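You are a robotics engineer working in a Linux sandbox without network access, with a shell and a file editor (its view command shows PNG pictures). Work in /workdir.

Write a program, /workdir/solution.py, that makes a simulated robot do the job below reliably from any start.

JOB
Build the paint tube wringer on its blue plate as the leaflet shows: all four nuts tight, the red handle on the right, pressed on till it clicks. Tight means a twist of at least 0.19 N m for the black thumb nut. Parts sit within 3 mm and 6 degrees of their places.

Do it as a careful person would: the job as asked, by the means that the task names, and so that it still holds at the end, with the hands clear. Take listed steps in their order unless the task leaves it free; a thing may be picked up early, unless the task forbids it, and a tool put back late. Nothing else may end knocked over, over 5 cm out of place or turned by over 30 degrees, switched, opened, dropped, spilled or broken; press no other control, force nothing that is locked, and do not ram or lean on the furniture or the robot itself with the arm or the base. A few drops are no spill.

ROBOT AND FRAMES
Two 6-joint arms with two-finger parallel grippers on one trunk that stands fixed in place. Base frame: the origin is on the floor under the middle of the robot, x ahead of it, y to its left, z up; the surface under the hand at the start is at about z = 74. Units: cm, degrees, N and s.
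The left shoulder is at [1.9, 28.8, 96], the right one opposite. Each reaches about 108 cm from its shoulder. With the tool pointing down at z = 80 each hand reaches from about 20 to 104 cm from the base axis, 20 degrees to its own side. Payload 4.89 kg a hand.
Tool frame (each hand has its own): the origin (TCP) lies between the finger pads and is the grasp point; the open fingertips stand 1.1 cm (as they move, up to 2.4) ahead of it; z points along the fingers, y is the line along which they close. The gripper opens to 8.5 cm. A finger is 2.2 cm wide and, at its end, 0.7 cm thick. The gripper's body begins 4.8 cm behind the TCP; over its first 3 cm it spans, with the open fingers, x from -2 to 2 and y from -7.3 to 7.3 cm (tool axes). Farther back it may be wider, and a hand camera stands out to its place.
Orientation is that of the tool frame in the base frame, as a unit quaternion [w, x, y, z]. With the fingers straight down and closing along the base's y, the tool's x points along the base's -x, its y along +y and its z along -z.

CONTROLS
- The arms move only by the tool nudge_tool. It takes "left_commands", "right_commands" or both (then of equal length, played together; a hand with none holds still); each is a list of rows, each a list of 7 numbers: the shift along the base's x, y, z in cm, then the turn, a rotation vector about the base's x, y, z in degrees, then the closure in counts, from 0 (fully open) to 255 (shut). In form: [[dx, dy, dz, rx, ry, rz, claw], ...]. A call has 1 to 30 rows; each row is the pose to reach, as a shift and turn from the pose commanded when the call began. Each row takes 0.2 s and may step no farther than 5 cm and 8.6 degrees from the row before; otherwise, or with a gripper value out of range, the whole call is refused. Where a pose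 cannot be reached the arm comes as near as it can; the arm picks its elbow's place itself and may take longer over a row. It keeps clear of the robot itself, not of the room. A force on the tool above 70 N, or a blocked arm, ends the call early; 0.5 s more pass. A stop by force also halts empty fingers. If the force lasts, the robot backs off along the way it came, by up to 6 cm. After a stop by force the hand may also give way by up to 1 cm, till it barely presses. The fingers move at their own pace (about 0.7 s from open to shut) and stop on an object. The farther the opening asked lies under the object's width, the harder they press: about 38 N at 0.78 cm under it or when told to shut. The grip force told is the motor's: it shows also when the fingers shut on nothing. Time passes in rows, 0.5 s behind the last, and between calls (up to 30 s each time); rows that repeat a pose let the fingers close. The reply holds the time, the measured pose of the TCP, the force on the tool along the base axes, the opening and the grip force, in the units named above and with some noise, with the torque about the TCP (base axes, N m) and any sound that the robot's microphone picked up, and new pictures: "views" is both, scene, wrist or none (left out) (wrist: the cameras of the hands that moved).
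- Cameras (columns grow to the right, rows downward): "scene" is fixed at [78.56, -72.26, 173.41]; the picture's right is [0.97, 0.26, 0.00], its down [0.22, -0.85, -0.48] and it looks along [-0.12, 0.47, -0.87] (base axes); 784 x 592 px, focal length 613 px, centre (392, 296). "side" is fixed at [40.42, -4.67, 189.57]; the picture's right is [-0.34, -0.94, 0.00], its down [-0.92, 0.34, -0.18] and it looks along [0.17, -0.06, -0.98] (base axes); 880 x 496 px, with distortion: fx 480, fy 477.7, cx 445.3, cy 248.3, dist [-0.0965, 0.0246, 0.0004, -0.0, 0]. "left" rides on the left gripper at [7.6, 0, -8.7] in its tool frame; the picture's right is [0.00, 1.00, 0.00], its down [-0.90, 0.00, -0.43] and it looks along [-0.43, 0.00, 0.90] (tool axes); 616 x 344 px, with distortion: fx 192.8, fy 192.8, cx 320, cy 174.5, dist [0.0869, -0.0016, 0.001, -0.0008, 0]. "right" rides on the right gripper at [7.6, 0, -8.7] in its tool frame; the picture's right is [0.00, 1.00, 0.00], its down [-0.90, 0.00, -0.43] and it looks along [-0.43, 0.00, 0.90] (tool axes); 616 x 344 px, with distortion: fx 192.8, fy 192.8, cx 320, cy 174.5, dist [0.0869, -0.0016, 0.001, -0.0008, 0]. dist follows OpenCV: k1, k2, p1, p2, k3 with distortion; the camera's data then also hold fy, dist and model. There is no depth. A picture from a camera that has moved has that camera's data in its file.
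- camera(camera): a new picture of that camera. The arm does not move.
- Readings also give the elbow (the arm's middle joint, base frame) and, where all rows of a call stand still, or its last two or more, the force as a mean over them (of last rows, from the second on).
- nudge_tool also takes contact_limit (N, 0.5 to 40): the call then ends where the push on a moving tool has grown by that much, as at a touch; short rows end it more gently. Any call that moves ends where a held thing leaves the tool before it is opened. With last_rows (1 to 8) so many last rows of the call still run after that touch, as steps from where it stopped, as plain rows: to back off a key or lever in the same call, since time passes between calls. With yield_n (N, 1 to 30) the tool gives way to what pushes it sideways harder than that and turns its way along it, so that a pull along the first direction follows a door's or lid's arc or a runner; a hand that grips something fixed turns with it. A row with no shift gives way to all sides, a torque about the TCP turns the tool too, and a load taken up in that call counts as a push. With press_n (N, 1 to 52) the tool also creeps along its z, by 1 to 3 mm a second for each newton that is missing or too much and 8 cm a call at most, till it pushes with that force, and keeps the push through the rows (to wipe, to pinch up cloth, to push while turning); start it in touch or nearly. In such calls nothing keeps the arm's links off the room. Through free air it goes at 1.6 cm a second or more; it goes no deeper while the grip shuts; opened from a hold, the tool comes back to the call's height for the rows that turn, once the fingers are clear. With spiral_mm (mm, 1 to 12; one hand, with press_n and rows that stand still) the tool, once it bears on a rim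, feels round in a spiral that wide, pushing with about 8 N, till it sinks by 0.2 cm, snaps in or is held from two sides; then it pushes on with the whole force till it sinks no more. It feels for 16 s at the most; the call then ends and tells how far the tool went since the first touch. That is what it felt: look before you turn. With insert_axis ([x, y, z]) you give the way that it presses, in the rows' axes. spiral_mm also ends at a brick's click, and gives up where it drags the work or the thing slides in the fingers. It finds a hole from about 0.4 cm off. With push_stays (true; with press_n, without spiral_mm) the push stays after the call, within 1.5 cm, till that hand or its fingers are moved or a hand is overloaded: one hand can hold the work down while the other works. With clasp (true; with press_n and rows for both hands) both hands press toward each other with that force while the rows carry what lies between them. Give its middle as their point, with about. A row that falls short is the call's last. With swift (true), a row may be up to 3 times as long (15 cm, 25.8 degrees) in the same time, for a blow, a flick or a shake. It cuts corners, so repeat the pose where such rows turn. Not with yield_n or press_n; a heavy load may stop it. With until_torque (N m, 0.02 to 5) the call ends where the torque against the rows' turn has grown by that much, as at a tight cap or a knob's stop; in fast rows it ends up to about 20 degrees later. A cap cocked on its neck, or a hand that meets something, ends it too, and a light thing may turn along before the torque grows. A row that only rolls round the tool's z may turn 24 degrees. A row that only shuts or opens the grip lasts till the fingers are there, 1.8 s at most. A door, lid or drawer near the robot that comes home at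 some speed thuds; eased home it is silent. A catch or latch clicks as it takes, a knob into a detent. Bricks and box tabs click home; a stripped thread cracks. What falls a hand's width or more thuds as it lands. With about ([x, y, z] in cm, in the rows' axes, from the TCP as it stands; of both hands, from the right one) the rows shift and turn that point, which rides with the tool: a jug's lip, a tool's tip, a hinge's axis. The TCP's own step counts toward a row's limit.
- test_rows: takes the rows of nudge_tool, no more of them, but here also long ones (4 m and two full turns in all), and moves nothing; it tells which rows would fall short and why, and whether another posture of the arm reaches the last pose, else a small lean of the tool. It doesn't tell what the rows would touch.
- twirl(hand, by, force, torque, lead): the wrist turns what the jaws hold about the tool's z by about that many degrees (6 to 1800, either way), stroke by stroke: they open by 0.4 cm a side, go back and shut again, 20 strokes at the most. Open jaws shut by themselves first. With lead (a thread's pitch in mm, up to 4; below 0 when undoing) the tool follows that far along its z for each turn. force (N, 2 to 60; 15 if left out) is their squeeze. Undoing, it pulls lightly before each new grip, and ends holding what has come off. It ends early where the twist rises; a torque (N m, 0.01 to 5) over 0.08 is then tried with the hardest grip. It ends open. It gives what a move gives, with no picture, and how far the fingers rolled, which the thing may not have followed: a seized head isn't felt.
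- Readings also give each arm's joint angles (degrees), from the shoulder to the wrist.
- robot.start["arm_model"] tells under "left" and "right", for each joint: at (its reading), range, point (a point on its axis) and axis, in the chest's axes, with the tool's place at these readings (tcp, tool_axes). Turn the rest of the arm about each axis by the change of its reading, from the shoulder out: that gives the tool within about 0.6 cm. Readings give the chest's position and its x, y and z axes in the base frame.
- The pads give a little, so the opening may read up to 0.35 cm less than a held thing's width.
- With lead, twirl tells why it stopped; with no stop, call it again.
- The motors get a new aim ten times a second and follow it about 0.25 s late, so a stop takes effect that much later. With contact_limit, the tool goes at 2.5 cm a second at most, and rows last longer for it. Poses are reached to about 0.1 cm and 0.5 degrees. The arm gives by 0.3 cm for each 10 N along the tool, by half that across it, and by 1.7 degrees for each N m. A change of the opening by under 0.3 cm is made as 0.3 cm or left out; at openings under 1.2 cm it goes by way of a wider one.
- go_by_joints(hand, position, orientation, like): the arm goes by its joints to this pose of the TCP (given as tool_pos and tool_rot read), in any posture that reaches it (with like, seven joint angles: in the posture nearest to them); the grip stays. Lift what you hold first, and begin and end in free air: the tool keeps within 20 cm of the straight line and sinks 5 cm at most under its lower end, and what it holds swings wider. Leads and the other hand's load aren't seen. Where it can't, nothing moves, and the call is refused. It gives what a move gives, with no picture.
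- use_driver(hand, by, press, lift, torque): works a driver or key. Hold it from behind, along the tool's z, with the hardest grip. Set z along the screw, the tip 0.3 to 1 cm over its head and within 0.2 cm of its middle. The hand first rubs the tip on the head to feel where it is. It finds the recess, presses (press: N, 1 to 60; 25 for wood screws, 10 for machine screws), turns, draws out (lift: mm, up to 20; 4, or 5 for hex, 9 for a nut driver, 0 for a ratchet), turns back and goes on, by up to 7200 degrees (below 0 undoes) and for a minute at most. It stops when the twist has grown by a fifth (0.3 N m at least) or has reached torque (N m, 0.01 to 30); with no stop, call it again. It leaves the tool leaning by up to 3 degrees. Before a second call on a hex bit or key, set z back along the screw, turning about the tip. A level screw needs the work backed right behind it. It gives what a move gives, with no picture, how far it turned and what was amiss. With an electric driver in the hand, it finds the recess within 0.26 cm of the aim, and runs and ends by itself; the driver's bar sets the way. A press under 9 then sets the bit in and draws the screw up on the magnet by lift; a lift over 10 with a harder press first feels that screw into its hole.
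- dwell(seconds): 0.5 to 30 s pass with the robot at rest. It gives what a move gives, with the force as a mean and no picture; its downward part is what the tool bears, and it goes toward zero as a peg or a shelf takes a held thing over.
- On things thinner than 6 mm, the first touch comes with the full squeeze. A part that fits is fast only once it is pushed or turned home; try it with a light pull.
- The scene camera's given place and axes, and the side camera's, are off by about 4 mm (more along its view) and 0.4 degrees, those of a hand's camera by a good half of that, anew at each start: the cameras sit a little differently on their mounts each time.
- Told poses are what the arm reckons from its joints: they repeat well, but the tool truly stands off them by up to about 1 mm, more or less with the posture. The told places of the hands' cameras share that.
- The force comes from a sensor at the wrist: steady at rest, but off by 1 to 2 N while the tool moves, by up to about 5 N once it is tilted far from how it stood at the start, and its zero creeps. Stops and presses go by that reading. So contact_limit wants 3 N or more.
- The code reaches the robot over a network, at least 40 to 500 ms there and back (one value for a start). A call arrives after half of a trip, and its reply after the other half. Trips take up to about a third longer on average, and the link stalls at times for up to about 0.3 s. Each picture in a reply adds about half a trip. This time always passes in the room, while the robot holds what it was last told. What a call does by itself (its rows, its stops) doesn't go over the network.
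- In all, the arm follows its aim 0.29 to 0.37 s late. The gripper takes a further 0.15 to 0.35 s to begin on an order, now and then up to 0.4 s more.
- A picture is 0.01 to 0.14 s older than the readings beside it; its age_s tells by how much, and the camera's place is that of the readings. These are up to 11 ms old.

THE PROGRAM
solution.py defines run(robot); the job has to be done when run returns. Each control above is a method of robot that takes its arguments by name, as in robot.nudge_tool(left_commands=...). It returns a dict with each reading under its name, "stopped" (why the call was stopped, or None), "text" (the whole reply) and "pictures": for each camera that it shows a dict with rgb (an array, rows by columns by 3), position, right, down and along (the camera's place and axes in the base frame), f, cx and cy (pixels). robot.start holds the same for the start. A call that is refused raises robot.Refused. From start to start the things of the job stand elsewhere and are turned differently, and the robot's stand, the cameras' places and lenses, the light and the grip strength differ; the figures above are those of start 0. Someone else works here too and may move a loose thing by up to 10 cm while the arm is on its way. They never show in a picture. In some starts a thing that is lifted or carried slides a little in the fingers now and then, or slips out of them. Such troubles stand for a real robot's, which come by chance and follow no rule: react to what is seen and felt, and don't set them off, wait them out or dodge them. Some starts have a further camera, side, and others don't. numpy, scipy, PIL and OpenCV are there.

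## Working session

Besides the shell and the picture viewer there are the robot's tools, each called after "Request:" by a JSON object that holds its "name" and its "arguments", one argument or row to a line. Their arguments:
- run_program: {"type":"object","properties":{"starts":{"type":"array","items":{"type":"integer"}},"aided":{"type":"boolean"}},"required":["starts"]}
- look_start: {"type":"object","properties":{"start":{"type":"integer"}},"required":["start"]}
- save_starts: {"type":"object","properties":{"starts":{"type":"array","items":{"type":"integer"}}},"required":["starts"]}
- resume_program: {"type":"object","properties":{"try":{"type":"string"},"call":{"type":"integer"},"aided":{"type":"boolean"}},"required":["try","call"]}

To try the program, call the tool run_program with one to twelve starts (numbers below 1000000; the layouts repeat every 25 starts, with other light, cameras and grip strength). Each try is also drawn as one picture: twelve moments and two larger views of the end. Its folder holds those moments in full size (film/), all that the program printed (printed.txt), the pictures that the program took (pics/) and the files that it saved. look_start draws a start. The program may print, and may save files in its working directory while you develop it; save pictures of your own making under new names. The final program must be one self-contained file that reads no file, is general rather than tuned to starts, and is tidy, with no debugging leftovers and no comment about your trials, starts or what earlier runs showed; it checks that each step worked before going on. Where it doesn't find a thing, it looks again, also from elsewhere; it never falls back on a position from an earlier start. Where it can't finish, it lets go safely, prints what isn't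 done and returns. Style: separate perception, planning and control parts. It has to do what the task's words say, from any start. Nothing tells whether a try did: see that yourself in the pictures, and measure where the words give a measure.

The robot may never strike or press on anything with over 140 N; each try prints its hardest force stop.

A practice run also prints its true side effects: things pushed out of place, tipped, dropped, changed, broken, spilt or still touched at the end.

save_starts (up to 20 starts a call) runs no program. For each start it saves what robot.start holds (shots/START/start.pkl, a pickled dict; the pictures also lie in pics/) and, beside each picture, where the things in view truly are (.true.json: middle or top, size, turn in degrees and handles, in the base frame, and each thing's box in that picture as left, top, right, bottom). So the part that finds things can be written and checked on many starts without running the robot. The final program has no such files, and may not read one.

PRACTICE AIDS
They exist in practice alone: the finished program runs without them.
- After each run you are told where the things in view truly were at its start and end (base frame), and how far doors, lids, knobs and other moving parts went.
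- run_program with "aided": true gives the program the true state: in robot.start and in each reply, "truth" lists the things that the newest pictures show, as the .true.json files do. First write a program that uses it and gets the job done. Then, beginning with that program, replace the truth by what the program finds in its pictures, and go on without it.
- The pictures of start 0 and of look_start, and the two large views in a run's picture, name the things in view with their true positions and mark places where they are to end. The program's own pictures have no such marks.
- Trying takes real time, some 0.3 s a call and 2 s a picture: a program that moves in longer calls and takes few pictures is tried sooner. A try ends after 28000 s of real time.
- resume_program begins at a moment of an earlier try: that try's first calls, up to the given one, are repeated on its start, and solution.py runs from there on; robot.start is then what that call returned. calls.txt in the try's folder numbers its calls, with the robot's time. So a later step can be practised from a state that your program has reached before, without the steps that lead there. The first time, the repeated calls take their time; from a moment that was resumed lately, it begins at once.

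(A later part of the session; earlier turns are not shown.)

```bash
cd /workdir && cat dev/exp1.py dev/exp2.py dev/tools.py dev/t_plan.py dev/t_close.py dev/t_survey.py dev/build.py
```

```text
import pickle
np.set_printoptions(precision=2,suppress=True,linewidth=170)
NAMES={CHEEK:'wringer cheek',BRONZE:'bronze',SPACER:'black spacer',WHITE:'white',SILVER:'silver',GOLD:'gold',BAR:'red bridge',NUT:'black thumb'}
def p6(T): return np.r_[T[:3,3],turn_vector(T[:3,:3])]
LOG=[]
def run(robot):
    try: run2(robot)
    finally: pickle.dump(LOG,open('log.pkl','wb'))
def run2(robot):
    L,A=Arm(robot,'left'),Arm(robot,'right')
    def look(tag):
        v=A.look(); LOG.append((tag,A.reply['pictures']['right'],A.tool[:3,3].copy(),A.opening,A.mount,A.reply.get('truth'))); return v
    def say(tag):
        r=A.reply; t=r['text']
        extra=[l for l in t.split('\n') if not l.startswith(('left_','right_','time','chest','truth'))]
        print('  ',tag,r['time'],'z%.2f'%A.tool[2,3],A.force,'w',A.opening,r['right_grasp_force'],r['stopped'],str(extra)[:260] if extra else '')
    L.move(hand_pose((55,45,110)))
    pic=robot.start['pictures']['scene']; sc=View(pic,View.told_camera(pic))
    plate=pose(sc.at_height((448,286),74.8)-(0,0,.8)); hp=sc.at_height((428,506),76)
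    A.move(hand_pose(plate[:3,3]+(0,0,24)))
    v=look('plate')
    best=max((edge_support([v],PLATE_MARKS,shifted(plate,(a,b,0))),a,b) for a in np.arange(-1.5,1.6,.3) for b in np.arange(-1.5,1.6,.3))
    plate=fit([v],PLATE_MARKS,shifted(plate,(*best[1:],0)),[1,1,0,0,0,2]); vs=[v]
    for off,yaw in (((0,0,15),-100),((3,-4,13),0),((3,4,13),0),((0,0,15),100)):
        A.move(hand_pose(plate[:3,3]+off,yaw)); vs.append(look('plate'))
    A.mount,plate=calibrate(vs,plate); print('plate',p6(plate),p6(inverse(CAMERA_MOUNT)@A.mount))
    A.move(hand_pose((55,-8,90)),opening=0); A.move(hand_pose((55,-8,77))); A.grip(0); A.feel((0,0,-1.5),4,step=.1); say('touch table'); A.read(robot.dwell(seconds=.5)); say('touch')
    A.move(hand_pose((55,-8,90)),opening=8.5)
    things=list(robot.start['truth']); done=[]
    for kind,seat in leaflet_steps():
        seat=plate@pose(seat); print(kind.name,A.reply['time'])
        if kind is HANDLE: T=pose((*hp[:2],75.8))
        else:
            t=[t for t in things if t['name'].startswith(NAMES[kind])][0]; things.remove(t)
            T=pose(t['centre'],turn((0 if kind.round_about is not None else t['yaw']+90)*Z))
        A.move(hand_pose((*A.tool[:2,3],88),A.reach.yaw(A.tool)),hand_pose((*T[:2,3],88),0),opening=8.5); v=look(kind.name)
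        if kind is not HANDLE:
            now=min((t for t in A.reply['truth'] if t['name'].startswith(NAMES[kind]) and not any(np.linalg.norm(np.array(t['centre'])-d)<1 for d in done)),key=lambda t:np.linalg.norm(t['centre']-T[:3,3]))
            if np.linalg.norm(now['centre']-T[:3,3])>.5: print('  moved',now); T=pose(now['centre'],turn((0 if kind.round_about is not None else now['yaw']+90)*Z)); A.move(hand_pose((*T[:2,3],88),0)); v=look(kind.name)
        if kind in (SILVER,GOLD,HANDLE):
            c=pose({SILVER:(0,0,0),GOLD:(0,.85,0),HANDLE:(0,2.6,0)}[kind]); g=np.arange(-.6,.61,.3) if kind is HANDLE else [0]
            T=max((shifted(T,(a,b,0))@pose(rotation=turn(y*Z))@c for y in range(-45,46,3) for a in g for b in g),key=lambda T:edge_support([v],kind.solid,T))
        opts=[]
        for S in [np.eye(3)]+[s for s in kind.symmetries if s[2,2]>0]:
            for sg in SIDES:
                G=grip_pose(sg*kind.across,-Z,np.array(kind.pinch),kind.width); TT=T@pose(rotation=S)
                if A.reach.allows(TT@G,seat@G): opts.append((abs(A.reach.yaw(TT@G))+1.01*abs(A.reach.yaw(seat@G)+10),len(opts),TT,G))
        _,_,T,G=min(opts); yaw=A.reach.yaw(T@G); h=(T@G)[:3,3]+(0,0,5.5 if kind is CHEEK else 4.5)
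        near=np.linalg.norm(h[:2]-plate[:2,3])<16
        vs=[]
        for y in (yaw-np.sign(yaw)*70,yaw):
            A.move(hand_pose((*h[:2],max(h[2],85 if near else 83)),y)); vs.append(look(kind.name))
        T0=T; T=fit(vs,kind.solid,T,[.5,.5,.1,0,0,0 if kind is NUT else 4],covers=[(PLATE,plate)])
        print('   fit-truth',T[:3,3]-T0[:3,3],round(turn_between(T,T0),2),'sup %.2f'%edge_support(vs,kind.solid,T))
        wide=min(8.5,kind.width+1.4)
        A.move(shifted(T@G,(0,0,3)),opening=wide); A.settle(T@G); say('down'); v=look('pre '+kind.name)
        held=inverse(v.tool)@T; A.grip(0); say('shut'); v=look('shut '+kind.name)
        A.move(shifted(A.tool,(0,0,2.5))); say('lift'); v=look('held '+kind.name)
        nom=inverse(G)
        def inhand(v,start):
            H=fit([v],kind.solid,v.tool@start,[.3,.03,.15,.3,3,.3],axes=v.tool[:3,:3],reaches=(3,2,1.5)); H=inverse(v.tool)@H
            print('   inhand',H[:3,3]-nom[:3,3],turn_vector(H[:3,:3]@nom[:3,:3].T),'sup %.2f'%edge_support([v],kind.solid,v.tool@H),'pre',held[:3,3]-nom[:3,3]); return H
        inhand(v,nom)
        low=-kind.solid.corners[:,2].min(); top=plate[2,3]+STUD_TOP+low+1.2
        rise=top-seat[2,3]; up=(seat@G)[2,3]+rise
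        goal=shifted(seat,(0,-4 if kind is HANDLE else 0,0))
        A.move(pose((*A.tool[:2,3],up),A.tool[:3,:3]),shifted(goal@G,(0,0,rise))); say('carried'); v=look('over '+kind.name); H=inhand(v,nom)
        G2=inverse(shifted(nom,(held[0,3]-nom[0,3],0,0)))
        if kind is HANDLE:
            A.move(goal@G2); A.settle(shifted(seat@G2,(0,-2.1,0))); look('front handle'); A.feel((0,2.6,0),8,step=.15); say('touch'); print((A.tool@inverse(G2))[:3,3]-seat[:3,3]); look('touch handle')
            A.feel((0,1.5,0),38,step=.1); say('push'); print((A.tool@inverse(G2))[:3,3]-seat[:3,3]); look('pushed handle')
            A.play([shifted(A.tool,(0,-.02*abs(A.force[1]),0))]); say('relax')
        else:
            entry={CHEEK:9.5,BAR:9.5,NUT:9.5,SILVER:6.5,GOLD:6.5}.get(kind,7.1)+plate[2,3]+low+.35-seat[2,3]
            A.settle(shifted(seat@G2,(0,0,entry))); print('   aim err',p6(inverse(shifted(seat@G2,(0,0,entry)))@A.tool)); say('entry')
            stop=.55 if kind is WHITE else -.4
            A.feel((0,0,stop-entry),5); say('felt'); print('   above seat',(A.tool@inverse(G2))[:3,3]-seat[:3,3]); look('felt '+kind.name)
            if kind is NUT:
                for k in range(3):
                    A.read(robot.twirl(hand='right',by=1800,lead=1.0,torque=0.3,force=15)); say('twirl'); print('     ',A.reply['text'][-500:].replace('\n','|')[:0],[t['centre'] for t in (A.reply.get('truth') or []) if 'nut' in t['name']])
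                    look('twirled'); print('     ',[(t['centre'],t['yaw']) for t in A.reply['truth'] if 'nut' in t['name'] and t['centre'][2]>80])
                    if 'twist' in str(LOG and A.reply['text']) or A.tool[2,3]<(seat@G2)[2,3]+.15: break
        A.grip(min(8.5,kind.width+(.35 if kind is SILVER else .8))); say('open')
        A.move(shifted(A.tool,(0,0,3)),shifted(A.tool,(0,0,max(3.1,87-A.tool[2,3])))); A.grip(8.5); v=look('after '+kind.name)
        if kind is not HANDLE:
            t=min((t for t in A.reply['truth'] if t['name'].startswith(NAMES[kind])),key=lambda t:np.linalg.norm(t['centre']-seat[:3,3])); done.append(np.array(t['centre']))
            print('   TRUTH-seat',t['centre']-seat[:3,3],t['yaw'],t['tilt'],t['foot_top_z'])
            if np.linalg.norm(t['centre']-seat[:3,3])>1.2: return
    for y in (-90,0,90): A.move(hand_pose(plate[:3,3]+(0,0,15),y)); look('end')
import pickle
def run(robot):
    LOG=[]; things={}
    L,A=Arm(robot,'left'),Arm(robot,'right')
    def look(A,tag):
        v=A.look(); LOG.append((tag,A.side,A.reply['pictures'][A.side],A.tool[:3,3].copy(),A.opening))
        for t in A.reply['truth']: things[(t['name'],tuple(t['centre']))]=t
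    fw=lambda t:turn((0,-t,0))@-Z
    L.move(hand_pose((58,20,97))); look(L,'survey'); L.move(hand_pose((72,20,97))); look(L,'survey'); L.move(hand_pose((82,20,97),0,fw(25))); look(L,'survey')
    L.move(hand_pose((45,48,112)))
    for p,t in (((58,-46),0),((58,-13),0),((72,-13),0),((82,-13),25),((82,-46),25),((72,-46),0)):
        A.move(hand_pose((*p,97),0,fw(t))); look(A,'survey')
    for yaw in (-100,100):
        A.move(hand_pose((74,-16,92),yaw)); look(A,'plate')
    for t in list(things.values()):
        if 'nut' in t['name'] and t['tilt']>3:
            c=t['centre']
            A.move(hand_pose((*A.tool[:2,3],90),0),hand_pose((*c[:2],90),0))
            for yaw in (90,0,-90):
                A.move(hand_pose((*c[:2],81),yaw)); look(A,'lean')
    pickle.dump((LOG,list(things.values())),open('log.pkl','wb'))
import sys,pickle,json,glob,os,time
sys.path.insert(0,'/workdir/dev')
from sol import *
import sol
from mont import mont
np.set_printoptions(precision=3,suppress=True,linewidth=170)
def draw(v,items,k=4,crop=None,pad=12,gamma=.75,size=None,covers=()):
    us=[seen_edges(v,S,inverse(v.camera)@T,covers)[1] for S,T in items]
    u=np.vstack(us) if us else np.zeros((0,2))
    if crop is None:
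        a=np.vstack([v.project(apply(T,S.corners)) for S,T in items]).clip(0,v.size-1)
        crop=[*np.maximum(a.min(0)-pad,0).astype(int),*(a.max(0)+pad).astype(int)]
    im=(255*(v.rgb[crop[1]:crop[3],crop[0]:crop[2],::-1]/255.)**gamma).astype(np.uint8)
    if size: k=size/max(im.shape)
    im=cv2.resize(im,None,fx=k,fy=k,interpolation=cv2.INTER_CUBIC)
    for p in u: cv2.circle(im,tuple(np.round(((p-crop[:2]+.5)*k-.5)*16).astype(int)),12,(255,0,255),-1,cv2.LINE_AA,4)
    return im
def p6(T): return np.r_[T[:3,3],turn_vector(T[:3,:3])].round(2)
SETS=[25,28,30,32,40,44,26,29,35,47,48,38]
def survey(s):
    log,th=pickle.load(open(f'/workdir/runs/007_start{s}/log.pkl','rb'))
    vs=[]
    for tag,side,pic,p,w in log:
        v=View.from_hand(pic,p,CAMERA_MOUNT,w); v.tag,v.side=tag,side; vs.append(v)
    return vs,th
def bgr(v): return v.rgb[...,::-1].copy()
NAMES={CHEEK:'wringer cheek',BRONZE:'bronze',SPACER:'black spacer',WHITE:'white',SILVER:'silver',GOLD:'gold',BAR:'red bridge',NUT:'black thumb',HANDLE:'red wind'}
def kind_of(t): return [k for k,n in NAMES.items() if t['name'].startswith(n)][0]
def true_poses(th):
    out=[]
    gold=[t for t in th if 'gold' in t['name']]
    for t in th:
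        k=kind_of(t); T=pose(t['centre'],turn((t['yaw']+90)*Z))
        if k in (SILVER,GOLD):
            T=pose(t['centre'],turn((gold[0]['yaw']-140)*Z))@pose((0,.85*(k is GOLD),0))
        out.append((k,T,t))
    return out
def ortho(v,T,w,l,z,res=.04,grid=True,gamma=.7):
    xs=np.arange(-w/2,w/2,res); ys=np.arange(-l/2,l/2,res)
    P=np.stack(np.broadcast_arrays(xs[None,:],-ys[:,None],z),-1)
    im=sample(v.rgb,v.project(apply(T,P)),cv2.INTER_CUBIC)[...,::-1]
    im=(255*(im/255.)**gamma).astype(np.uint8).copy()
    if grid:
        for x in range(-int(w/2),int(w/2)+1):
            for y in range(-int(l/2),int(l/2)+1): cv2.circle(im,(int((x+w/2)/res),int((l/2-y)/res)),2 if x%5 or y%5 else 3,(255,0,0) if x%5 or y%5 else (0,0,255),-1)
    return im
import sys; sys.path.insert(0,'/workdir/dev')
from tools import *
from t_survey import cal as cal0
def bench_of(s):
    f=f'/tmp/bench{s}.pkl'; K={k.name:k for k in PARTS+[BOARD,PLATE,CRADLE]}
    if not os.path.exists(f):
        vs,th=survey(s)
        R=[v for v in vs if v.side=='right' and v.tag!='lean']; L=[v for v in vs if v.side=='left']
        P=spot(R[:6],[PLATE],74)[0]; m,P.place=calibrate(best_views(R,P,9),shifted(P.place,(0,0,74-P.position[2])),(1,1,.01,3))
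        ml,_=calibrate(L,P.place,(.03,.03,.03,.05))
        V=[v.remounted(m if v.side=='right' else ml) for v in vs if v.tag=='survey']
        B=Bench(P); B.take_stock(V)
        lean=[v.remounted(m) for v in vs if v.tag=='lean']
        for i in range(0,len(lean),3):
            g=min((t for t in B.loose if t.kind is NUT),key=lambda t:t.apart(lean[i].tool[:3,3])); g.place=locate(B.unmasked([lean[i],lean[i+2]],g),g).place
        B.floor.update(V+lean,B.things)
        pickle.dump(([(t.kind.name,t.place,t.score) for t in B.fixed],[(t.kind.name,t.place,t.score) for t in B.loose],B.floor,th),open(f,'wb'))
    a,b,F,th=pickle.load(open(f,'rb'))
    a,b=[[Thing(K[n],p,sc) for n,p,sc in l] for l in (a,b)]
    B=Bench(a[0]); B.fixed,B.loose,B.floor=a,b,F
    return B,th
st=pickle.load(open('/workdir/shots/0/start.pkl','rb'))
if __name__=='__main__':
  for s in [int(a) for a in sys.argv[1:]]:
    B,th=bench_of(s); PL={k:Planner(B,Reach(st,k)) for k in ('right','left')}
    miss=[k.name for k,T,_ in true_poses(th) if not any(x.kind is k and x.apart(T[:3,3])<1 for x in B.loose)]
    print('==',s,[t.kind.name for t in B.fixed],len(B.loose),miss); now=hand_pose((70,-10,95))
    for kind,seat in leaflet_steps():
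        t0=time.time(); x=[t for t in B.loose if t.kind is kind][0]; seat=B.plate.place@pose(seat)
        g=PL['right'].grasp_for_seat(x); side='right'; note=''
        if g is None:
            for side in sorted(PL,key=lambda k:x.apart(PL[k].reach.pivot)):
                g=PL[side].grasp_to_shift(x)
                if g: break
        try:
            P=PL[side]; a,b=P.viewpoints(x,now); P.route(now,a,8.5); P.route(a,b,8.5)
            if g is None: note='NO GRASP'
            else:
                G,T=g; P.route(b,backed(T),G.opening); B.loose.remove(x)
                if not G.fit_for_seat:
                    D=P.set_down_pose(G,T,kind.rests[:1]); P.route(shifted(T,2*Z),shifted(D,3*Z),G.width,G); note='relay %s to %s'%(side,D[:2,3].round(0))
                else:
                    D=P.seat_pose(G,seat,T); hv=shifted(D,(0,-3,0) if kind is HANDLE else (0,0,kind.mouth+74-seat[2,3]+1.2)); P.route(shifted(T,2*Z),hv,G.width,G)
                if lean(T)>1 or note or G.opening-G.width<.85 or lean(a)>1: note+=' lean %.0f open+%.1f w%.1f tips %.2f view %.0f'%(lean(T),G.opening-G.width,G.width,tip_ahead(G.width)-G.held[2,3],lean(a))
        except Trouble as e: note+=' TROUBLE '+str(e)
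        if x in B.loose: B.loose.remove(x)
        B.fixed.append(Thing(kind,seat))
        if note or time.time()-t0>3: print('  ',kind.name,x.position.round(0),note,'t%.1f'%(time.time()-t0))
import sys; sys.path.insert(0,'/workdir/dev')
from tools import *
def load6():
    log=pickle.load(open('/workdir/runs/006_start2/log.pkl','rb'))
    vs=[]
    for tag,pic,p,w,m,th in log:
        v=View.from_hand(pic,p,CAMERA_MOUNT,w); v.tag,v.th,v.pic,v.p=tag,th,pic,p; vs.append(v)
    m,P=calibrate([v for v in vs if v.tag=='plate'],pose((72.5,-24.03,74),turn(-.27*Z)),(1,1,.01,3))
    for v in vs: v.camera=v.tool@m; v.__dict__.pop('hidden',None)
    return vs,P
if __name__=='__main__':
  vs,P=load6(); print(p6(P))
  for i,v in enumerate(vs):
    if v.tag.startswith('pre '):
        kind=[k for k in PARTS if k.name==v.tag[4:]][0]; V=vs[i-2:i]
        c=apply(v.tool,(0,0,2))
        if kind is HANDLE: T=pose((*c[:2],75.8)); T=max((T@pose(rotation=turn(y*Z))@pose((0,.9,0)) for y in range(-60,60,5)),key=lambda T:colour_score(V,kind,T))
        else:
            t=min((t for t in v.th if kind_of(t) is kind),key=lambda t:np.linalg.norm(t['centre']-c)); T=pose(t['centre'],turn((t['yaw']+90)*Z))
            if kind in (GOLD,SILVER): T=max((pose(t['centre'],turn(y*Z))@pose((0,.85*(kind is GOLD),0)) for y in range(-45,46,2)),key=lambda T:colour_score(V,kind,T))
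        t0=time.time(); x=refined(V,kind,nudged(T,np.r_[.2,-.2,.1,0,0,4]),[(PLATE.solid,P)]); t1=time.time()-t0
        flip=HALF_TURNS[2 if kind is GOLD else 1]
        y=refined(V,kind,x.place@pose(rotation=flip),[(PLATE.solid,P)])
        t0=time.time(); z=locate(V,Thing(kind,nudged(T,np.r_[.2,-.2,.1,60,30,40])),[(PLATE.solid,P)]); t2=time.time()-t0
        print('%-14s'%kind.name,'%.2f flip %.2f ev %.0f %.0f'%(x.score,y.score,x.evidence,y.evidence),x.position-T[:3,3],'tilt %.1f'%kind.tilt(x.place),'| free %.2f'%z.score,alike(z,x,.2,4),'t %.1f %.1f'%(t1,t2))
import sys; sys.path.insert(0,'/workdir/dev')
from tools import *
def cal(vs):
    R=[v for v in vs if v.side=='right' and v.tag!='lean']; L=[v for v in vs if v.side=='left']
    P=spot(R[:6],[PLATE],74); print('plates',[(p6(p.place)[[0,1,5]].tolist(),round(p.score,2)) for p in P])
    P=P[0]; m,P.place=calibrate(best_views(R,P,9),shifted(P.place,(0,0,74-P.position[2])),(1,1,.01,3))
    ml,_=calibrate(best_views(L,P,9) or L,P.place,(.03,.03,.03,.05))
    print(p6(P.place),p6(inverse(CAMERA_MOUNT)@m),p6(inverse(CAMERA_MOUNT)@ml))
    out=[]
    for v in vs:
        v.camera=v.tool@(m if v.side=="right" else ml); v.__dict__.pop("hidden",None); v.__dict__.pop('colours',None)
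    return P
if __name__=='__main__':
  for s in [int(a) for a in sys.argv[1:]] or SETS:
    vs,th=survey(s); t=time.time(); print('==',s); P=cal(vs); V=[v for v in vs if v.tag=='survey']; t1=time.time()
    F=spot(V,FIXTURES,74); t2=time.time(); print([(f.kind.name,p6(f.place)[[0,1,5]].round(1).tolist(),round(f.score,2)) for f in F])
    S=spot(V,PARTS,74); print('time %.1f %.1f %.1f'%(t1-t,t2-t1,time.time()-t2))
    TP=true_poses(th); line={}
    for x in S:
        m=[(k,T) for k,T,_ in TP if k is x.kind and np.linalg.norm(T[:3,3]-x.position)<1.5]
        if m: tag='%.2f'%x.score+('' if alike(x,Thing(*m[0]),.45,8) else '(err %.1f %s)'%(x.apart(m[0][1][:3,3]),'' if alike(x,Thing(*m[0]),3,8) else 'ang'))
        else: tag='[%.2f @%.0f,%.0f]'%(x.score,*x.position[:2])
        line.setdefault(x.kind.name,[]).append(tag)
    print('; '.join(k+' '+' '.join(v) for k,v in line.items()))
    for k,T,_ in TP:
        if not any(x.kind is k and x.apart(T[:3,3])<1.5 for x in S): print('MISSED',k.name,T[:3,3])
    pickle.dump([(x.kind.name,x.place,x.score) for x in [P]+F+S],open(f'/tmp/spot{s}.pkl','wb'))
"""build.py [extra files...]  -> solution.py from src/*.py (+ extras); also /tmp/sol.py without extras"""
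import glob,sys
core=''.join(open(f).read() for f in sorted(glob.glob('/workdir/src/[a-z]_*.py')))
open('/workdir/dev/sol.py','w').write(core)
if len(sys.argv)>1 and sys.argv[1]=='lib': sys.exit()
open('/workdir/solution.py','w').write(core+''.join('\n\n'+open(f).read() for f in sys.argv[1:]))
```

```bash
cd /workdir && ls runs && head -c 3500 runs/006_start2/calls.txt && echo && tail -c 3500 runs/006_start2/printed.txt
```

```text
003_start0
004_start0
005_start2
006_start2
007_start25
007_start26
007_start28
007_start29
007_start30
007_start32
007_start35
007_start38
007_start40
007_start44
007_start47
007_start48
1 3.4 s nudge_tool
2 6.4 s nudge_tool
3 7.4 s nudge_tool
4 11.6 s nudge_tool
5 12.6 s nudge_tool
6 16.4 s nudge_tool
7 17.3 s nudge_tool
8 18.9 s nudge_tool
9 19.9 s nudge_tool
10 23.5 s nudge_tool
11 24.5 s nudge_tool
12 28.4 s nudge_tool
13 30.0 s nudge_tool
14 30.9 s nudge_tool
15 33.6 s nudge_tool
16 34.7 s dwell
17 36.5 s nudge_tool
18 38.5 s nudge_tool
19 39.4 s nudge_tool
20 41.3 s nudge_tool
21 42.2 s nudge_tool
22 45.1 s nudge_tool
23 46.1 s nudge_tool
24 47.4 s nudge_tool
25 48.6 s nudge_tool
26 49.8 s nudge_tool
27 50.9 s nudge_tool
28 52.1 s nudge_tool
29 53.1 s nudge_tool
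30 55.2 s nudge_tool
31 56.2 s nudge_tool
32 57.4 s nudge_tool
33 58.4 s nudge_tool
34 63.3 s nudge_tool
35 64.3 s nudge_tool
36 65.5 s nudge_tool
37 66.7 s nudge_tool
38 67.9 s nudge_tool
39 73.6 s nudge_tool
40 74.6 s nudge_tool
41 76.0 s nudge_tool
42 77.4 s nudge_tool
43 78.4 s nudge_tool
44 79.4 s nudge_tool
45 83.0 s nudge_tool
46 84.0 s nudge_tool
47 85.6 s nudge_tool
48 86.6 s nudge_tool
49 89.5 s nudge_tool
50 90.4 s nudge_tool
51 91.7 s nudge_tool
52 92.9 s nudge_tool
53 94.1 s nudge_tool
54 95.3 s nudge_tool
55 96.5 s nudge_tool
56 97.5 s nudge_tool
57 99.8 s nudge_tool
58 100.8 s nudge_tool
59 102.0 s nudge_tool
60 103.0 s nudge_tool
61 108.2 s nudge_tool
62 109.6 s nudge_tool
63 110.6 s nudge_tool
64 111.9 s nudge_tool
65 113.0 s nudge_tool
66 114.2 s nudge_tool
67 115.4 s nudge_tool
68 121.1 s nudge_tool
69 122.1 s nudge_tool
70 123.5 s nudge_tool
71 124.9 s nudge_tool
72 125.9 s nudge_tool
73 126.9 s nudge_tool
74 130.5 s nudge_tool
75 131.5 s nudge_tool
76 133.5 s nudge_tool
77 134.5 s nudge_tool
78 137.3 s nudge_tool
79 138.3 s nudge_tool
80 140.3 s nudge_tool
81 141.5 s nudge_tool
82 142.7 s nudge_tool
83 143.8 s nudge_tool
84 145.0 s nudge_tool
85 146.0 s nudge_tool
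86 147.4 s nudge_tool
87 148.4 s nudge_tool
88 149.7 s nudge_tool
89 150.6 s nudge_tool
90 153.1 s nudge_tool
91 154.1 s nudge_tool
92 155.4 s nudge_tool
93 156.6 s nudge_tool
94 157.8 s nudge_tool
95 158.9 s nudge_tool
96 163.0 s nudge_tool
97 164.0 s nudge_tool
98 165.4 s nudge_tool
99 167.0 s nudge_tool
100 169.0 s nudge_tool
101 170.0 s nudge_tool
102 172.2 s nudge_tool
103 173.2 s nudge_tool
104 175.5 s nudge_tool
105 176.4 s nudge_tool
106 179.3 s nudge_tool
107 180.3 s nudge_tool
108 181.5 s nudge_tool
109 182.7 s nudge_tool
110 183.9 s nudge_tool
111 185.1 s nudge_tool
112 186.3 s nudge_tool
113 187.3 s nudge_tool
114 188.9 s nudge_tool
115 189.9 s nudge_tool
116 191.2 s nudge_tool
117 192.2 s nudge_tool
118 195.2 s nudge_tool
119 196.2 s nudge_tool
120 197.4 s nudge_tool
121 198.6 s nudge_tool
122 199.8 s nudge_tool
123 201.0 s nudge_tool
124 205.1 s nudge_tool
125 206.1 s nudge_tool
126 207.6 s nudge_tool
127 209.2 s nudge_tool
128 210.8 s nudge_tool
129 211.7 s nudge_tool
130 213.8 s nudge_tool
131 214.8 s nudge_tool
132 216.4 s nudge_tool
133 217.4 s nudge_tool
134 220.2 s nudge_tool
135 221.2 s nudge_tool
136 223.1 s nudge_tool
137 224.3 s nudge_tool
138 225.5 s nudge_tool
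139 226.8 s nudge_tool
140 227.9 s nudge_tool
141 228.9 s nudge_tool
142 230.3 s nudge_tool
143 231.3 s nudge_tool
144 232.6 s nudge_tool
145 233.6 s nudge_tool
146 236.2 s nudge_tool
147 237.2 s nudge_tool
148 238.5 s nudge_tool
149 239.6 s nudge_tool
150 240.8 s nudge_tool
151 242.0 s nudge_tool
152 245.4 s nudge_tool
153 246.4 s nudge_tool
154 248.3 s nudge_tool
155 249.9 s nudge_tool
156 251.7 s nudge_tool
157 252.7 s nudge_tool
158 256.3 s nudge_tool
159 257.3 s nudge_tool
160 259.3 s nudg
 7']
       [[76.1, -18.7, 82.8], [76.1, -29.3, 82.7], [70.9, -18.7, 82.8], [70.9, -29.3, 83.0]]
      [([76.1, -18.7, 82.8], -118.0), ([76.1, -29.3, 82.7], -123.0), ([70.9, -18.7, 82.8], 62.0), ([70.9, -29.3, 83.0], -62.0)]
   twirl 1267.0 z84.66 [ 1.4  0.2 -0.2] w 3.71 0.2 None ['fingers rolled: 900.0', 'strokes: 6']
       [[76.1, -18.7, 82.8], [76.1, -29.3, 82.7], [70.9, -18.7, 82.8], [70.9, -29.3, 82.8]]
      [([76.1, -18.7, 82.8], -118.0), ([76.1, -29.3, 82.7], -123.0), ([70.9, -18.7, 82.8], 62.0), ([70.9, -29.3, 82.8], 118.0)]
   twirl 1304.9 z84.49 [ 1.4 -0.4  0.2] w 3.71 0.0 the twist at the wrist rose to the torque asked for ['fingers rolled: 230.0', 'strokes: 4', 'stopped: the twist at the wrist rose to the torque asked for']
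       [[76.1, -18.7, 82.8], [76.1, -29.3, 82.7], [70.9, -18.7, 82.8], [70.9, -29.3, 82.7]]
      [([76.1, -18.7, 82.8], -118.0), ([76.1, -29.3, 82.7], -123.0), ([70.9, -18.7, 82.8], 62.0), ([70.9, -29.3, 82.7], -109.0)]
   open 1307.7 z84.50 [ 1.3 -0.5  0.3] w 3.2 0.1 None ["right joints allow a turn about the tool's z of: [200.0, -140.0]"]
   TRUTH-seat [0.02 0.03 0.21] -109.0 0 [82.1, 83.4]
red handle 1311.8
   fit-truth [ 0.01  0.01 -0.22] 0.57 sup 0.70
   down 1329.0 z76.85 [ 0.8 -0.2  0.2] w 7.14 0.0 None ["right joints allow a turn about the tool's z of: [130.0, -210.0]"]
   shut 1332.3 z76.87 [ 1.  -0.2  0. ] w 5.81 43.5 None ["right joints allow a turn about the tool's z of: [130.0, -210.0]"]
   lift 1334.5 z79.31 [ 0.8 -0.2 -0.6] w 5.81 43.4 None ["right joints allow a turn about the tool's z of: [130.0, -210.0]"]
   inhand [-0.03 -0.01 -0.01] [-0.04  1.33  0.05] sup 0.69 pre [-0.03 -0.03  0.  ]
   carried 1338.4 z86.68 [ 0.6 -0.4 -0.3] w 5.81 43.0 None ["right joints allow a turn about the tool's z of: [90.0, -250.0]"]
   inhand [-0.08 -0.01  0.07] [-0.04  0.92  0.05] sup 0.71 pre [-0.03 -0.03  0.  ]
   touch 1351.0 z80.67 [ 0.6 -2.3  0.7] w 5.81 43.4 stopped in row 18 (right hand): the force on the tool changed by as much as was asked; the commanded pose now lies on the row's line, as far along as the tool got ["right joints allow a turn about the tool's z of: [90.0, -260.0]", "stopped in row 18 (right hand): the force on the tool changed by as much as was asked; the commanded pose now lies on the row's line, as far along as the tool got"]
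[ 0.03  0.05 -0.  ]
   push 1355.8 z80.76 [  0.  -37.    2.1] w 5.81 43.2 None ["right joints allow a turn about the tool's z of: [80.0, -260.0]", 'heard: snap']
[0.09 0.22 0.05]
   relax 1357.9 z80.72 [  0.9 -17.5   1.5] w 5.81 43.7 None ["right joints allow a turn about the tool's z of: [80.0, -260.0]"]
   open 1359.7 z80.72 [ 0.8 -0.7 -0.3] w 6.55 0.1 None ["right joints allow a turn about the tool's z of: [90.0, -260.0]"]
Traceback (most recent call last):
  File "solution.py", line 670, in run
    try: run2(robot)
         ~~~~^^^^^^^
  File "solution.py", line 747, in run2
    A.move(shifted(A.tool,(0,0,3)),shifted(A.tool,(0,0,max(3.1,87-A.tool[2,3])))); A.grip(8.5); v=look('after '+kind.name)
    ~~~~~~^^^^^^^^^^^^^^^^^^^^^^^^^^^^^^^^^^^^^^^^^^^^^^^^^^^^^^^^^^^^^^^^^^^^^^^
  File "solution.py", line 636, in move
    raise Trouble(f"the {self.side} arm fell short ({reply['stopped']})")
<run_path>.Trouble: the right arm fell short (None)
```

```bash
cd /workdir && grep -v "^       \[\[\|^      \[(" runs/006_start2/printed.txt | sed -e 's/\["right joints allow[^"]*"\]//; s/\["right joints allow[^"]*", //; s/stopped in row \([0-9]*\) (right hand): the force on the tool changed.*/STOP\1/' | grep -v "inhand\|carried\|lift \|down \|entry\|open " | cut -c1-150 | head -170
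```

```text
plate [ 72.5  -24.03  73.74   0.    -0.    -0.27] [ 0.07 -0.02 -0.44 -0.13  0.13  0.42]
   touch table 33.6 z76.38 [ 0.3 -0.3  1.1] w 0.0 35.2 STOP10
   touch 34.7 z76.38 [ 0.4 -0.4  0.4] w 0.0 35.6 None 
cheek 36.5
   fit-truth [-0.01  0.02 -0.17] 0.49 sup 0.66
   shut 55.2 z79.04 [0.  0.1 0.9] w 7.6 43.3 None 
   aim err [-0.01 -0.02  0.03 -0.   -0.16 -0.11]
   felt 73.6 z79.83 [-0.1  0.3  0.3] w 7.6 43.8 STOP24
   above seat [ 0.03 -0.03  0.1 ]
   TRUTH-seat [ 0.07 -0.06  0.21] -90.0 0 [74.8, 81.1]
cheek 79.4
   fit-truth [ 0.03  0.05 -0.16] 0.63 sup 0.68
   shut 99.8 z79.09 [0.7 0.4 2.1] w 7.6 43.4 None 
   aim err [ 0.06 -0.03  0.04 -0.16  0.    0.13]
   felt 121.1 z79.90 [ 0.9 -0.2  1.4] w 7.6 43.4 STOP24
   above seat [0.03 0.01 0.17]
   TRUTH-seat [0.02 0.04 0.21] -90.0 0 [74.8, 81.1]
bronze block 126.9
   fit-truth [-0.06 -0.04 -0.1 ] 0.15 sup 0.87
   shut 147.4 z76.50 [ 0.6 -0.1 -0.5] w 2.42 44.0 None 
   aim err [ 0.01  0.01  0.07 -0.23  0.34 -0.16]
   felt 163.0 z78.09 [ 0.5 -0.1  0.8] w 2.42 44.5 STOP16
   above seat [0.02 0.01 0.03]
   TRUTH-seat [0.07 0.04 0.16] 90.0 0 [75.6, 77.1]
bronze block 170.0
   fit-truth [-0.01 -0.01 -0.07] 0.32 sup 0.88
   shut 188.9 z76.54 [ 0.7  0.3 -0.3] w 2.42 43.5 None 
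   aim err [0.05 0.03 0.   0.   0.11 0.3 ]
   felt 205.1 z78.13 [ 0.5 -0.2  1.8] w 2.42 43.8 STOP16
   above seat [0.01 0.03 0.07]
   TRUTH-seat [0.02 0.04 0.16] 90.0 0 [75.6, 77.1]
silver roller 211.7
   fit-truth [ 0.06 -0.04 -0.23] 0.06 sup 0.61
   shut 230.3 z78.34 [ 0.6 -0.3  0.5] w 2.3 43.8 None 
   aim err [ 0.02 -0.   -0.03 -0.08  0.24  0.13]
   felt 245.4 z79.40 [1.2 0.  0.8] w 2.3 44.1 STOP14
   above seat [-0.02 -0.02  0.63]
   TRUTH-seat [-0.    0.04  0.21] -73.0 90 [75.9, 78.3]
black spacer 252.7
   fit-truth [ 0.03 -0.02 -0.08] 0.56 sup 0.86
   shut 273.6 z77.71 [0.8 0.1 1.2] w 2.42 43.8 None 
   aim err [-0.04 -0.    0.01 -0.11  0.    0.19]
   felt 288.1 z80.81 [0.8 0.4 2. ] w 2.42 43.8 STOP12
   above seat [ 0.   -0.02  0.15]
   TRUTH-seat [-0.03  0.04  0.16] -90.0 0 [77.1, 79.6]
black spacer 294.5
   fit-truth [ 0.01 -0.02 -0.09] 0.55 sup 0.83
   shut 313.3 z77.70 [0.9 0.  1.8] w 2.42 44.0 None 
   aim err [ 0.04 -0.06  0.03 -0.11  0.11  0.19]
   felt 328.2 z80.82 [ 0.5 -0.3  1. ] w 2.42 44.1 STOP12
   above seat [-0.06  0.    0.16]
   TRUTH-seat [-0.08  0.04  0.16] 90.0 0 [77.1, 79.6]
gold roller 335.3
   fit-truth [ 0.06 -0.07 -0.26] 0.02 sup 0.63
   shut 353.6 z78.08 [0.4 0.  0.5] w 2.3 43.3 None 
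   aim err [ 0.02 -0.07  0.07 -0.24  0.08  0.22]
   felt 367.6 z80.98 [0.6 0.1 1.3] w 2.3 43.4 STOP7
   above seat [-0.07  0.01 -0.09]
   TRUTH-seat [-0.1  -0.76  0.21] 9.0 90 [78.4, 80.8]
white block 374.4
   fit-truth [-0.05  0.02 -0.14] 0.71 sup 0.86
   shut 394.6 z76.94 [ 0.6  0.  -0.4] w 2.42 44.1 None 
   aim err [ 0.06 -0.08  0.    0.23 -0.    0.19]
   felt 408.9 z83.11 [0.2 0.4 4.2] w 2.42 44.3 None 
   above seat [-0.03 -0.06  0.7 ]
   TRUTH-seat [-0.03 -0.06  0.21] -90.0 0 [79.6, 81.0]
white block 415.7
   fit-truth [ 0.05 -0.04 -0.14] 0.21 sup 0.86
   shut 434.3 z76.90 [ 0.6 -0.2  0.9] w 2.42 43.8 None 
   aim err [ 0.07 -0.01 -0.09  0.46  0.23 -0.39]
   felt 448.4 z83.39 [1.2 0.1 1. ] w 2.42 43.8 STOP4
   above seat [-0.05 -0.03  0.98]
   TRUTH-seat [-0.08 -0.06  0.91] -90.0 4 [80.2, 81.9]
red bar 455.0
   fit-truth [-0.06  0.02 -0.18] 0.26 sup 0.84
   shut 473.5 z77.03 [0.9 0.3 0.7] w 7.6 43.2 None 
   aim err [ 0.01  0.01 -0.08  0.08 -0.08 -0.11]
   felt 490.6 z82.64 [0.3 0.4 1.1] w 7.6 44.1 STOP8
   above seat [0.04 0.   0.26]
   TRUTH-seat [0.07 0.04 0.26] 90.0 0 [81.1, 82.1]
red bar 496.5
   fit-truth [ 0.01  0.01 -0.16] 0.2 sup 0.84
   shut 514.5 z76.96 [ 0.4 -0.4  1.2] w 7.6 42.8 None 
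   aim err [ 0.01  0.04 -0.01 -0.08 -0.08 -0.11]
   felt 532.9 z82.50 [ 1.1 -0.1  1.6] w 7.6 42.8 STOP8
   above seat [ 0.08 -0.02  0.12]
   TRUTH-seat [0.02 0.04 0.26] 90.0 0 [81.1, 82.1]
thumb nut 538.8
   fit-truth [-0.02 -0.07 -0.08] 0.0 sup 0.79
   shut 560.4 z76.54 [ 0.4 -0.6  0.6] w 2.38 44.4 None 
   aim err [ 0.01 -0.09  0.01  0.    0.   -0.16]
   felt 574.0 z85.17 [ 0.3 -0.1  1.8] w 2.38 44.0 STOP5
   above seat [-0.04  0.03  0.66]
   twirl 640.9 z84.86 [0.7 0.  0. ] w 3.47 0.1 None ['fingers rolled: 1040.0', 'strokes: 7']
   twirl 706.5 z84.61 [0.6 0.3 0. ] w 3.47 0.1 None ['fingers rolled: 900.0', 'strokes: 6']
   TRUTH-seat [-0.03  0.05  0.31] -118.0 0 [82.1, 83.4]
thumb nut 713.7
   fit-truth [ 0.   -0.06 -0.05] 0.0 sup 0.77
   shut 736.3 z77.40 [1.  1.1 2.6] w 2.46 43.6 None 
   aim err [ 0.   -0.01  0.    0.    0.11  0.07]
   felt 746.0 z85.26 [ 0.5 -0.1  1. ] w 2.46 44.0 STOP5
   above seat [-0.03  0.02  0.75]
   twirl 813.6 z85.04 [0.2 0.2 0. ] w 3.71 0.0 None ['fingers rolled: 1050.0', 'strokes: 7']
   twirl 879.9 z84.81 [ 1.1  0.1 -0.1] w 3.67 0.1 None ['fingers rolled: 900.0', 'strokes: 6']
   twirl 916.4 z84.84 [ 1.  -0.3  0.1] w 3.59 0.1 the twist at the wrist rose to the torque asked for ['fingers rolled: 200.0', 'strokes: 4', 'stopped
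   TRUTH-seat [0.02 0.05 0.21] -123.0 0 [82.1, 83.4]
thumb nut 923.4
   fit-truth [ 0.02 -0.06 -0.09] 0.0 sup 0.81
   shut 940.7 z76.54 [ 0.8 -0.2  0.3] w 2.3 43.8 None 
   aim err [0.05 0.02 0.   0.23 0.11 0.19]
   felt 954.6 z85.16 [0.8 0.  2. ] w 2.26 43.2 STOP5
   above seat [-0.01  0.    0.65]
   twirl 1022.0 z84.86 [ 0.6 -0.4 -0.2] w 3.47 0.1 None ['fingers rolled: 1040.0', 'strokes: 7']
   twirl 1086.3 z84.58 [ 0.9 -0.5  0.4] w 3.47 0.0 None ['fingers rolled: 900.0', 'strokes: 6']
   TRUTH-seat [-0.03  0.03  0.31] 62.0 0 [82.1, 83.4]
thumb nut 1093.5
  moved {'name': 'black thumb nut', 'centre': [70.1, -62.0, 75.4], 'size': [2.5, 2.5, 1.3], 'yaw': -92.0, 'tilt': 0, 'foot_top_z': [74.8, 76.1]}
   fit-truth [ 0.03  0.02 -0.09] 0.0 sup 0.81
   shut 1118.3 z77.34 [ 0.9 -0.5  0.6] w 2.5 43.7 None 
   aim err [ 0.02 -0.01 -0.02 -0.11 -0.11 -0.04]
   felt 1132.0 z85.23 [0.7 0.  1.4] w 2.5 43.7 STOP5
   above seat [-0.02  0.01  0.72]
   twirl 1200.0 z85.01 [ 1.2  0.  -0.2] w 3.63 0.1 None ['fingers rolled: 1050.0', 'strokes: 7']
   twirl 1267.0 z84.66 [ 1.4  0.2 -0.2] w 3.71 0.2 None ['fingers rolled: 900.0', 'strokes: 6']
   twirl 1304.9 z84.49 [ 1.4 -0.4  0.2] w 3.71 0.0 the twist at the wrist rose to the torque asked for ['fingers rolled: 230.0', 'strokes: 4', 'stoppe
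   TRUTH-seat [0.02 0.03 0.21] -109.0 0 [82.1, 83.4]
red handle 1311.8
   fit-truth [ 0.01  0.01 -0.22] 0.57 sup 0.70
   shut 1332.3 z76.87 [ 1.  -0.2  0. ] w 5.81 43.5 None 
   touch 1351.0 z80.67 [ 0.6 -2.3  0.7] w 5.81 43.4 STOP18
[ 0.03  0.05 -0.  ]
   push 1355.8 z80.76 [  0.  -37.    2.1] w 5.81 43.2 None 'heard: snap']
[0.09 0.22 0.05]
   relax 1357.9 z80.72 [  0.9 -17.5   1.5] w 5.81 43.7 None 
Traceback (most recent call last):
  File "solution.py", line 670, in run
    try: run2(robot)
         ~~~~^^^^^^^
  File "solution.py", line 747, in run2
    A.move(shifted(A.tool,(0,0,3)),shifted(A.tool,(0,0,max(3.1,87-A.tool[2,3])))); A.grip(8.5); v=look('after '+kind.name)
    ~~~~~~^^^^^^^^^^^^^^^^^^^^^^^^^^^^^^^^^^^^^^^^^^^^^^^^^^^^^^^^^^^^^^^^^^^^^^^
  File "solution.py", line 636, in move
    raise Trouble(f"the {self.side} arm fell short ({reply['stopped']})")
<run_path>.Trouble: the right arm fell short (None)
```

View /workdir/runs/006_start2/film.png

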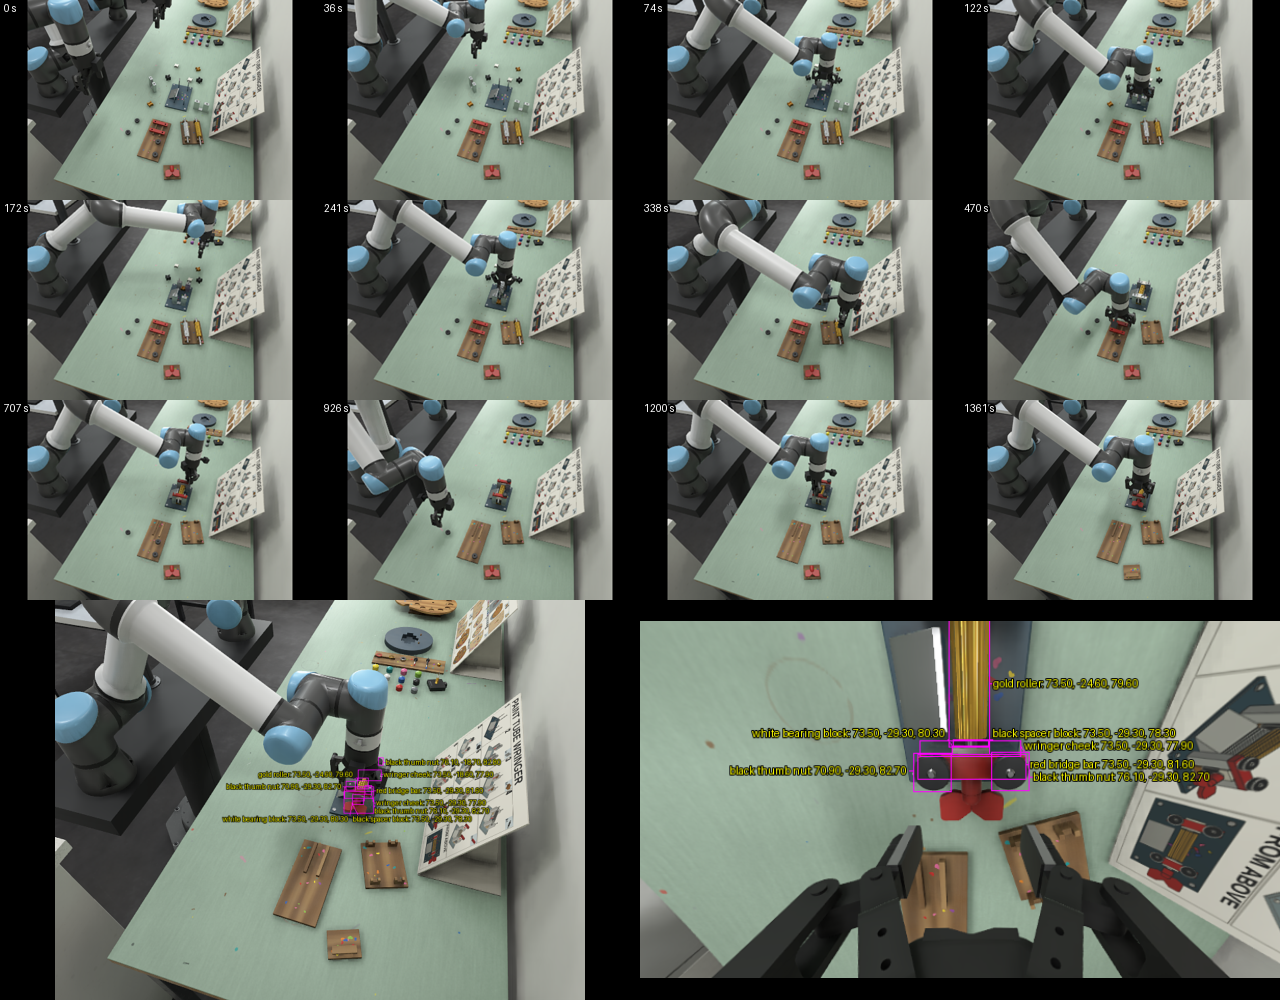

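```bash
cd /workdir && rm -f /tmp/bench*.pkl && python dev/build.py lib && (python dev/t_plan.py 28 47 > /tmp/a.txt 2>&1 & python dev/t_plan.py 30 48 > /tmp/b.txt 2>&1; wait; cat /tmp/a.txt /tmp/b.txt)
```

```text
== 28 ['plate', 'board', 'cradle'] 17 []
   cheek [ 95. -23.  77.] relay right to [ 63. -26.] lean 0 open+1.2 w1.6 tips -0.85 view 15 t0.4
   bronze block [ 95. -12.  75.] relay right to [79. -3.] lean 10 open+1.2 w2.4 tips -0.45 view 15 t0.4
   white block [99. 12. 75.] relay left to [78. -3.] lean 20 open+1.2 w2.4 tips 0.00 view 15 t0.3
   white block [89. 15. 75.] relay left to [79. -3.] lean 0 open+1.2 w2.4 tips 0.00 view 0 t0.2
   thumb nut [ 77. -56.  75.]  lean 57 open+1.2 w2.4 tips 0.10 view 0 t0.4
   red handle [ 99. -58.  76.]  lean 9 open+1.2 w5.8 tips 0.30 view 15 t0.6
== 47 ['plate', 'board', 'cradle'] 17 []
   bronze block [87.  7. 75.] relay left to [71.  3.] lean 0 open+1.2 w2.4 tips 0.50 view 0 t0.2
   black spacer [83. 19. 75.] relay left to [71.  3.] lean 0 open+1.2 w2.4 tips -0.10 view 0 t0.3
   white block [107.  13.  75.] relay left to [72.  4.] lean 40 open+1.2 w2.4 tips -0.30 view 30 t0.4
== 30 ['plate', 'board', 'cradle'] 17 []
   cheek [92. 18. 77.] relay left to [69.  5.] lean 0 open+0.9 w7.6 tips -0.65 view 0 t0.2
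   thumb nut [ 56. -45.  75.]  lean 17 open+1.2 w2.4 tips -0.05 view 0 t0.5
   thumb nut [ 64. -54.  75.]  lean 46 open+1.2 w2.4 tips -0.05 view 0 t0.5
== 48 ['plate', 'board', 'cradle'] 17 []
   cheek [103.  12.  77.] relay left to [83. 11.] lean 30 open+0.9 w7.6 tips -0.64 view 30 t0.3
   white block [93. 18. 75.] relay left to [73. -5.] lean 0 open+1.2 w2.4 tips 0.00 view 0 t0.2
```

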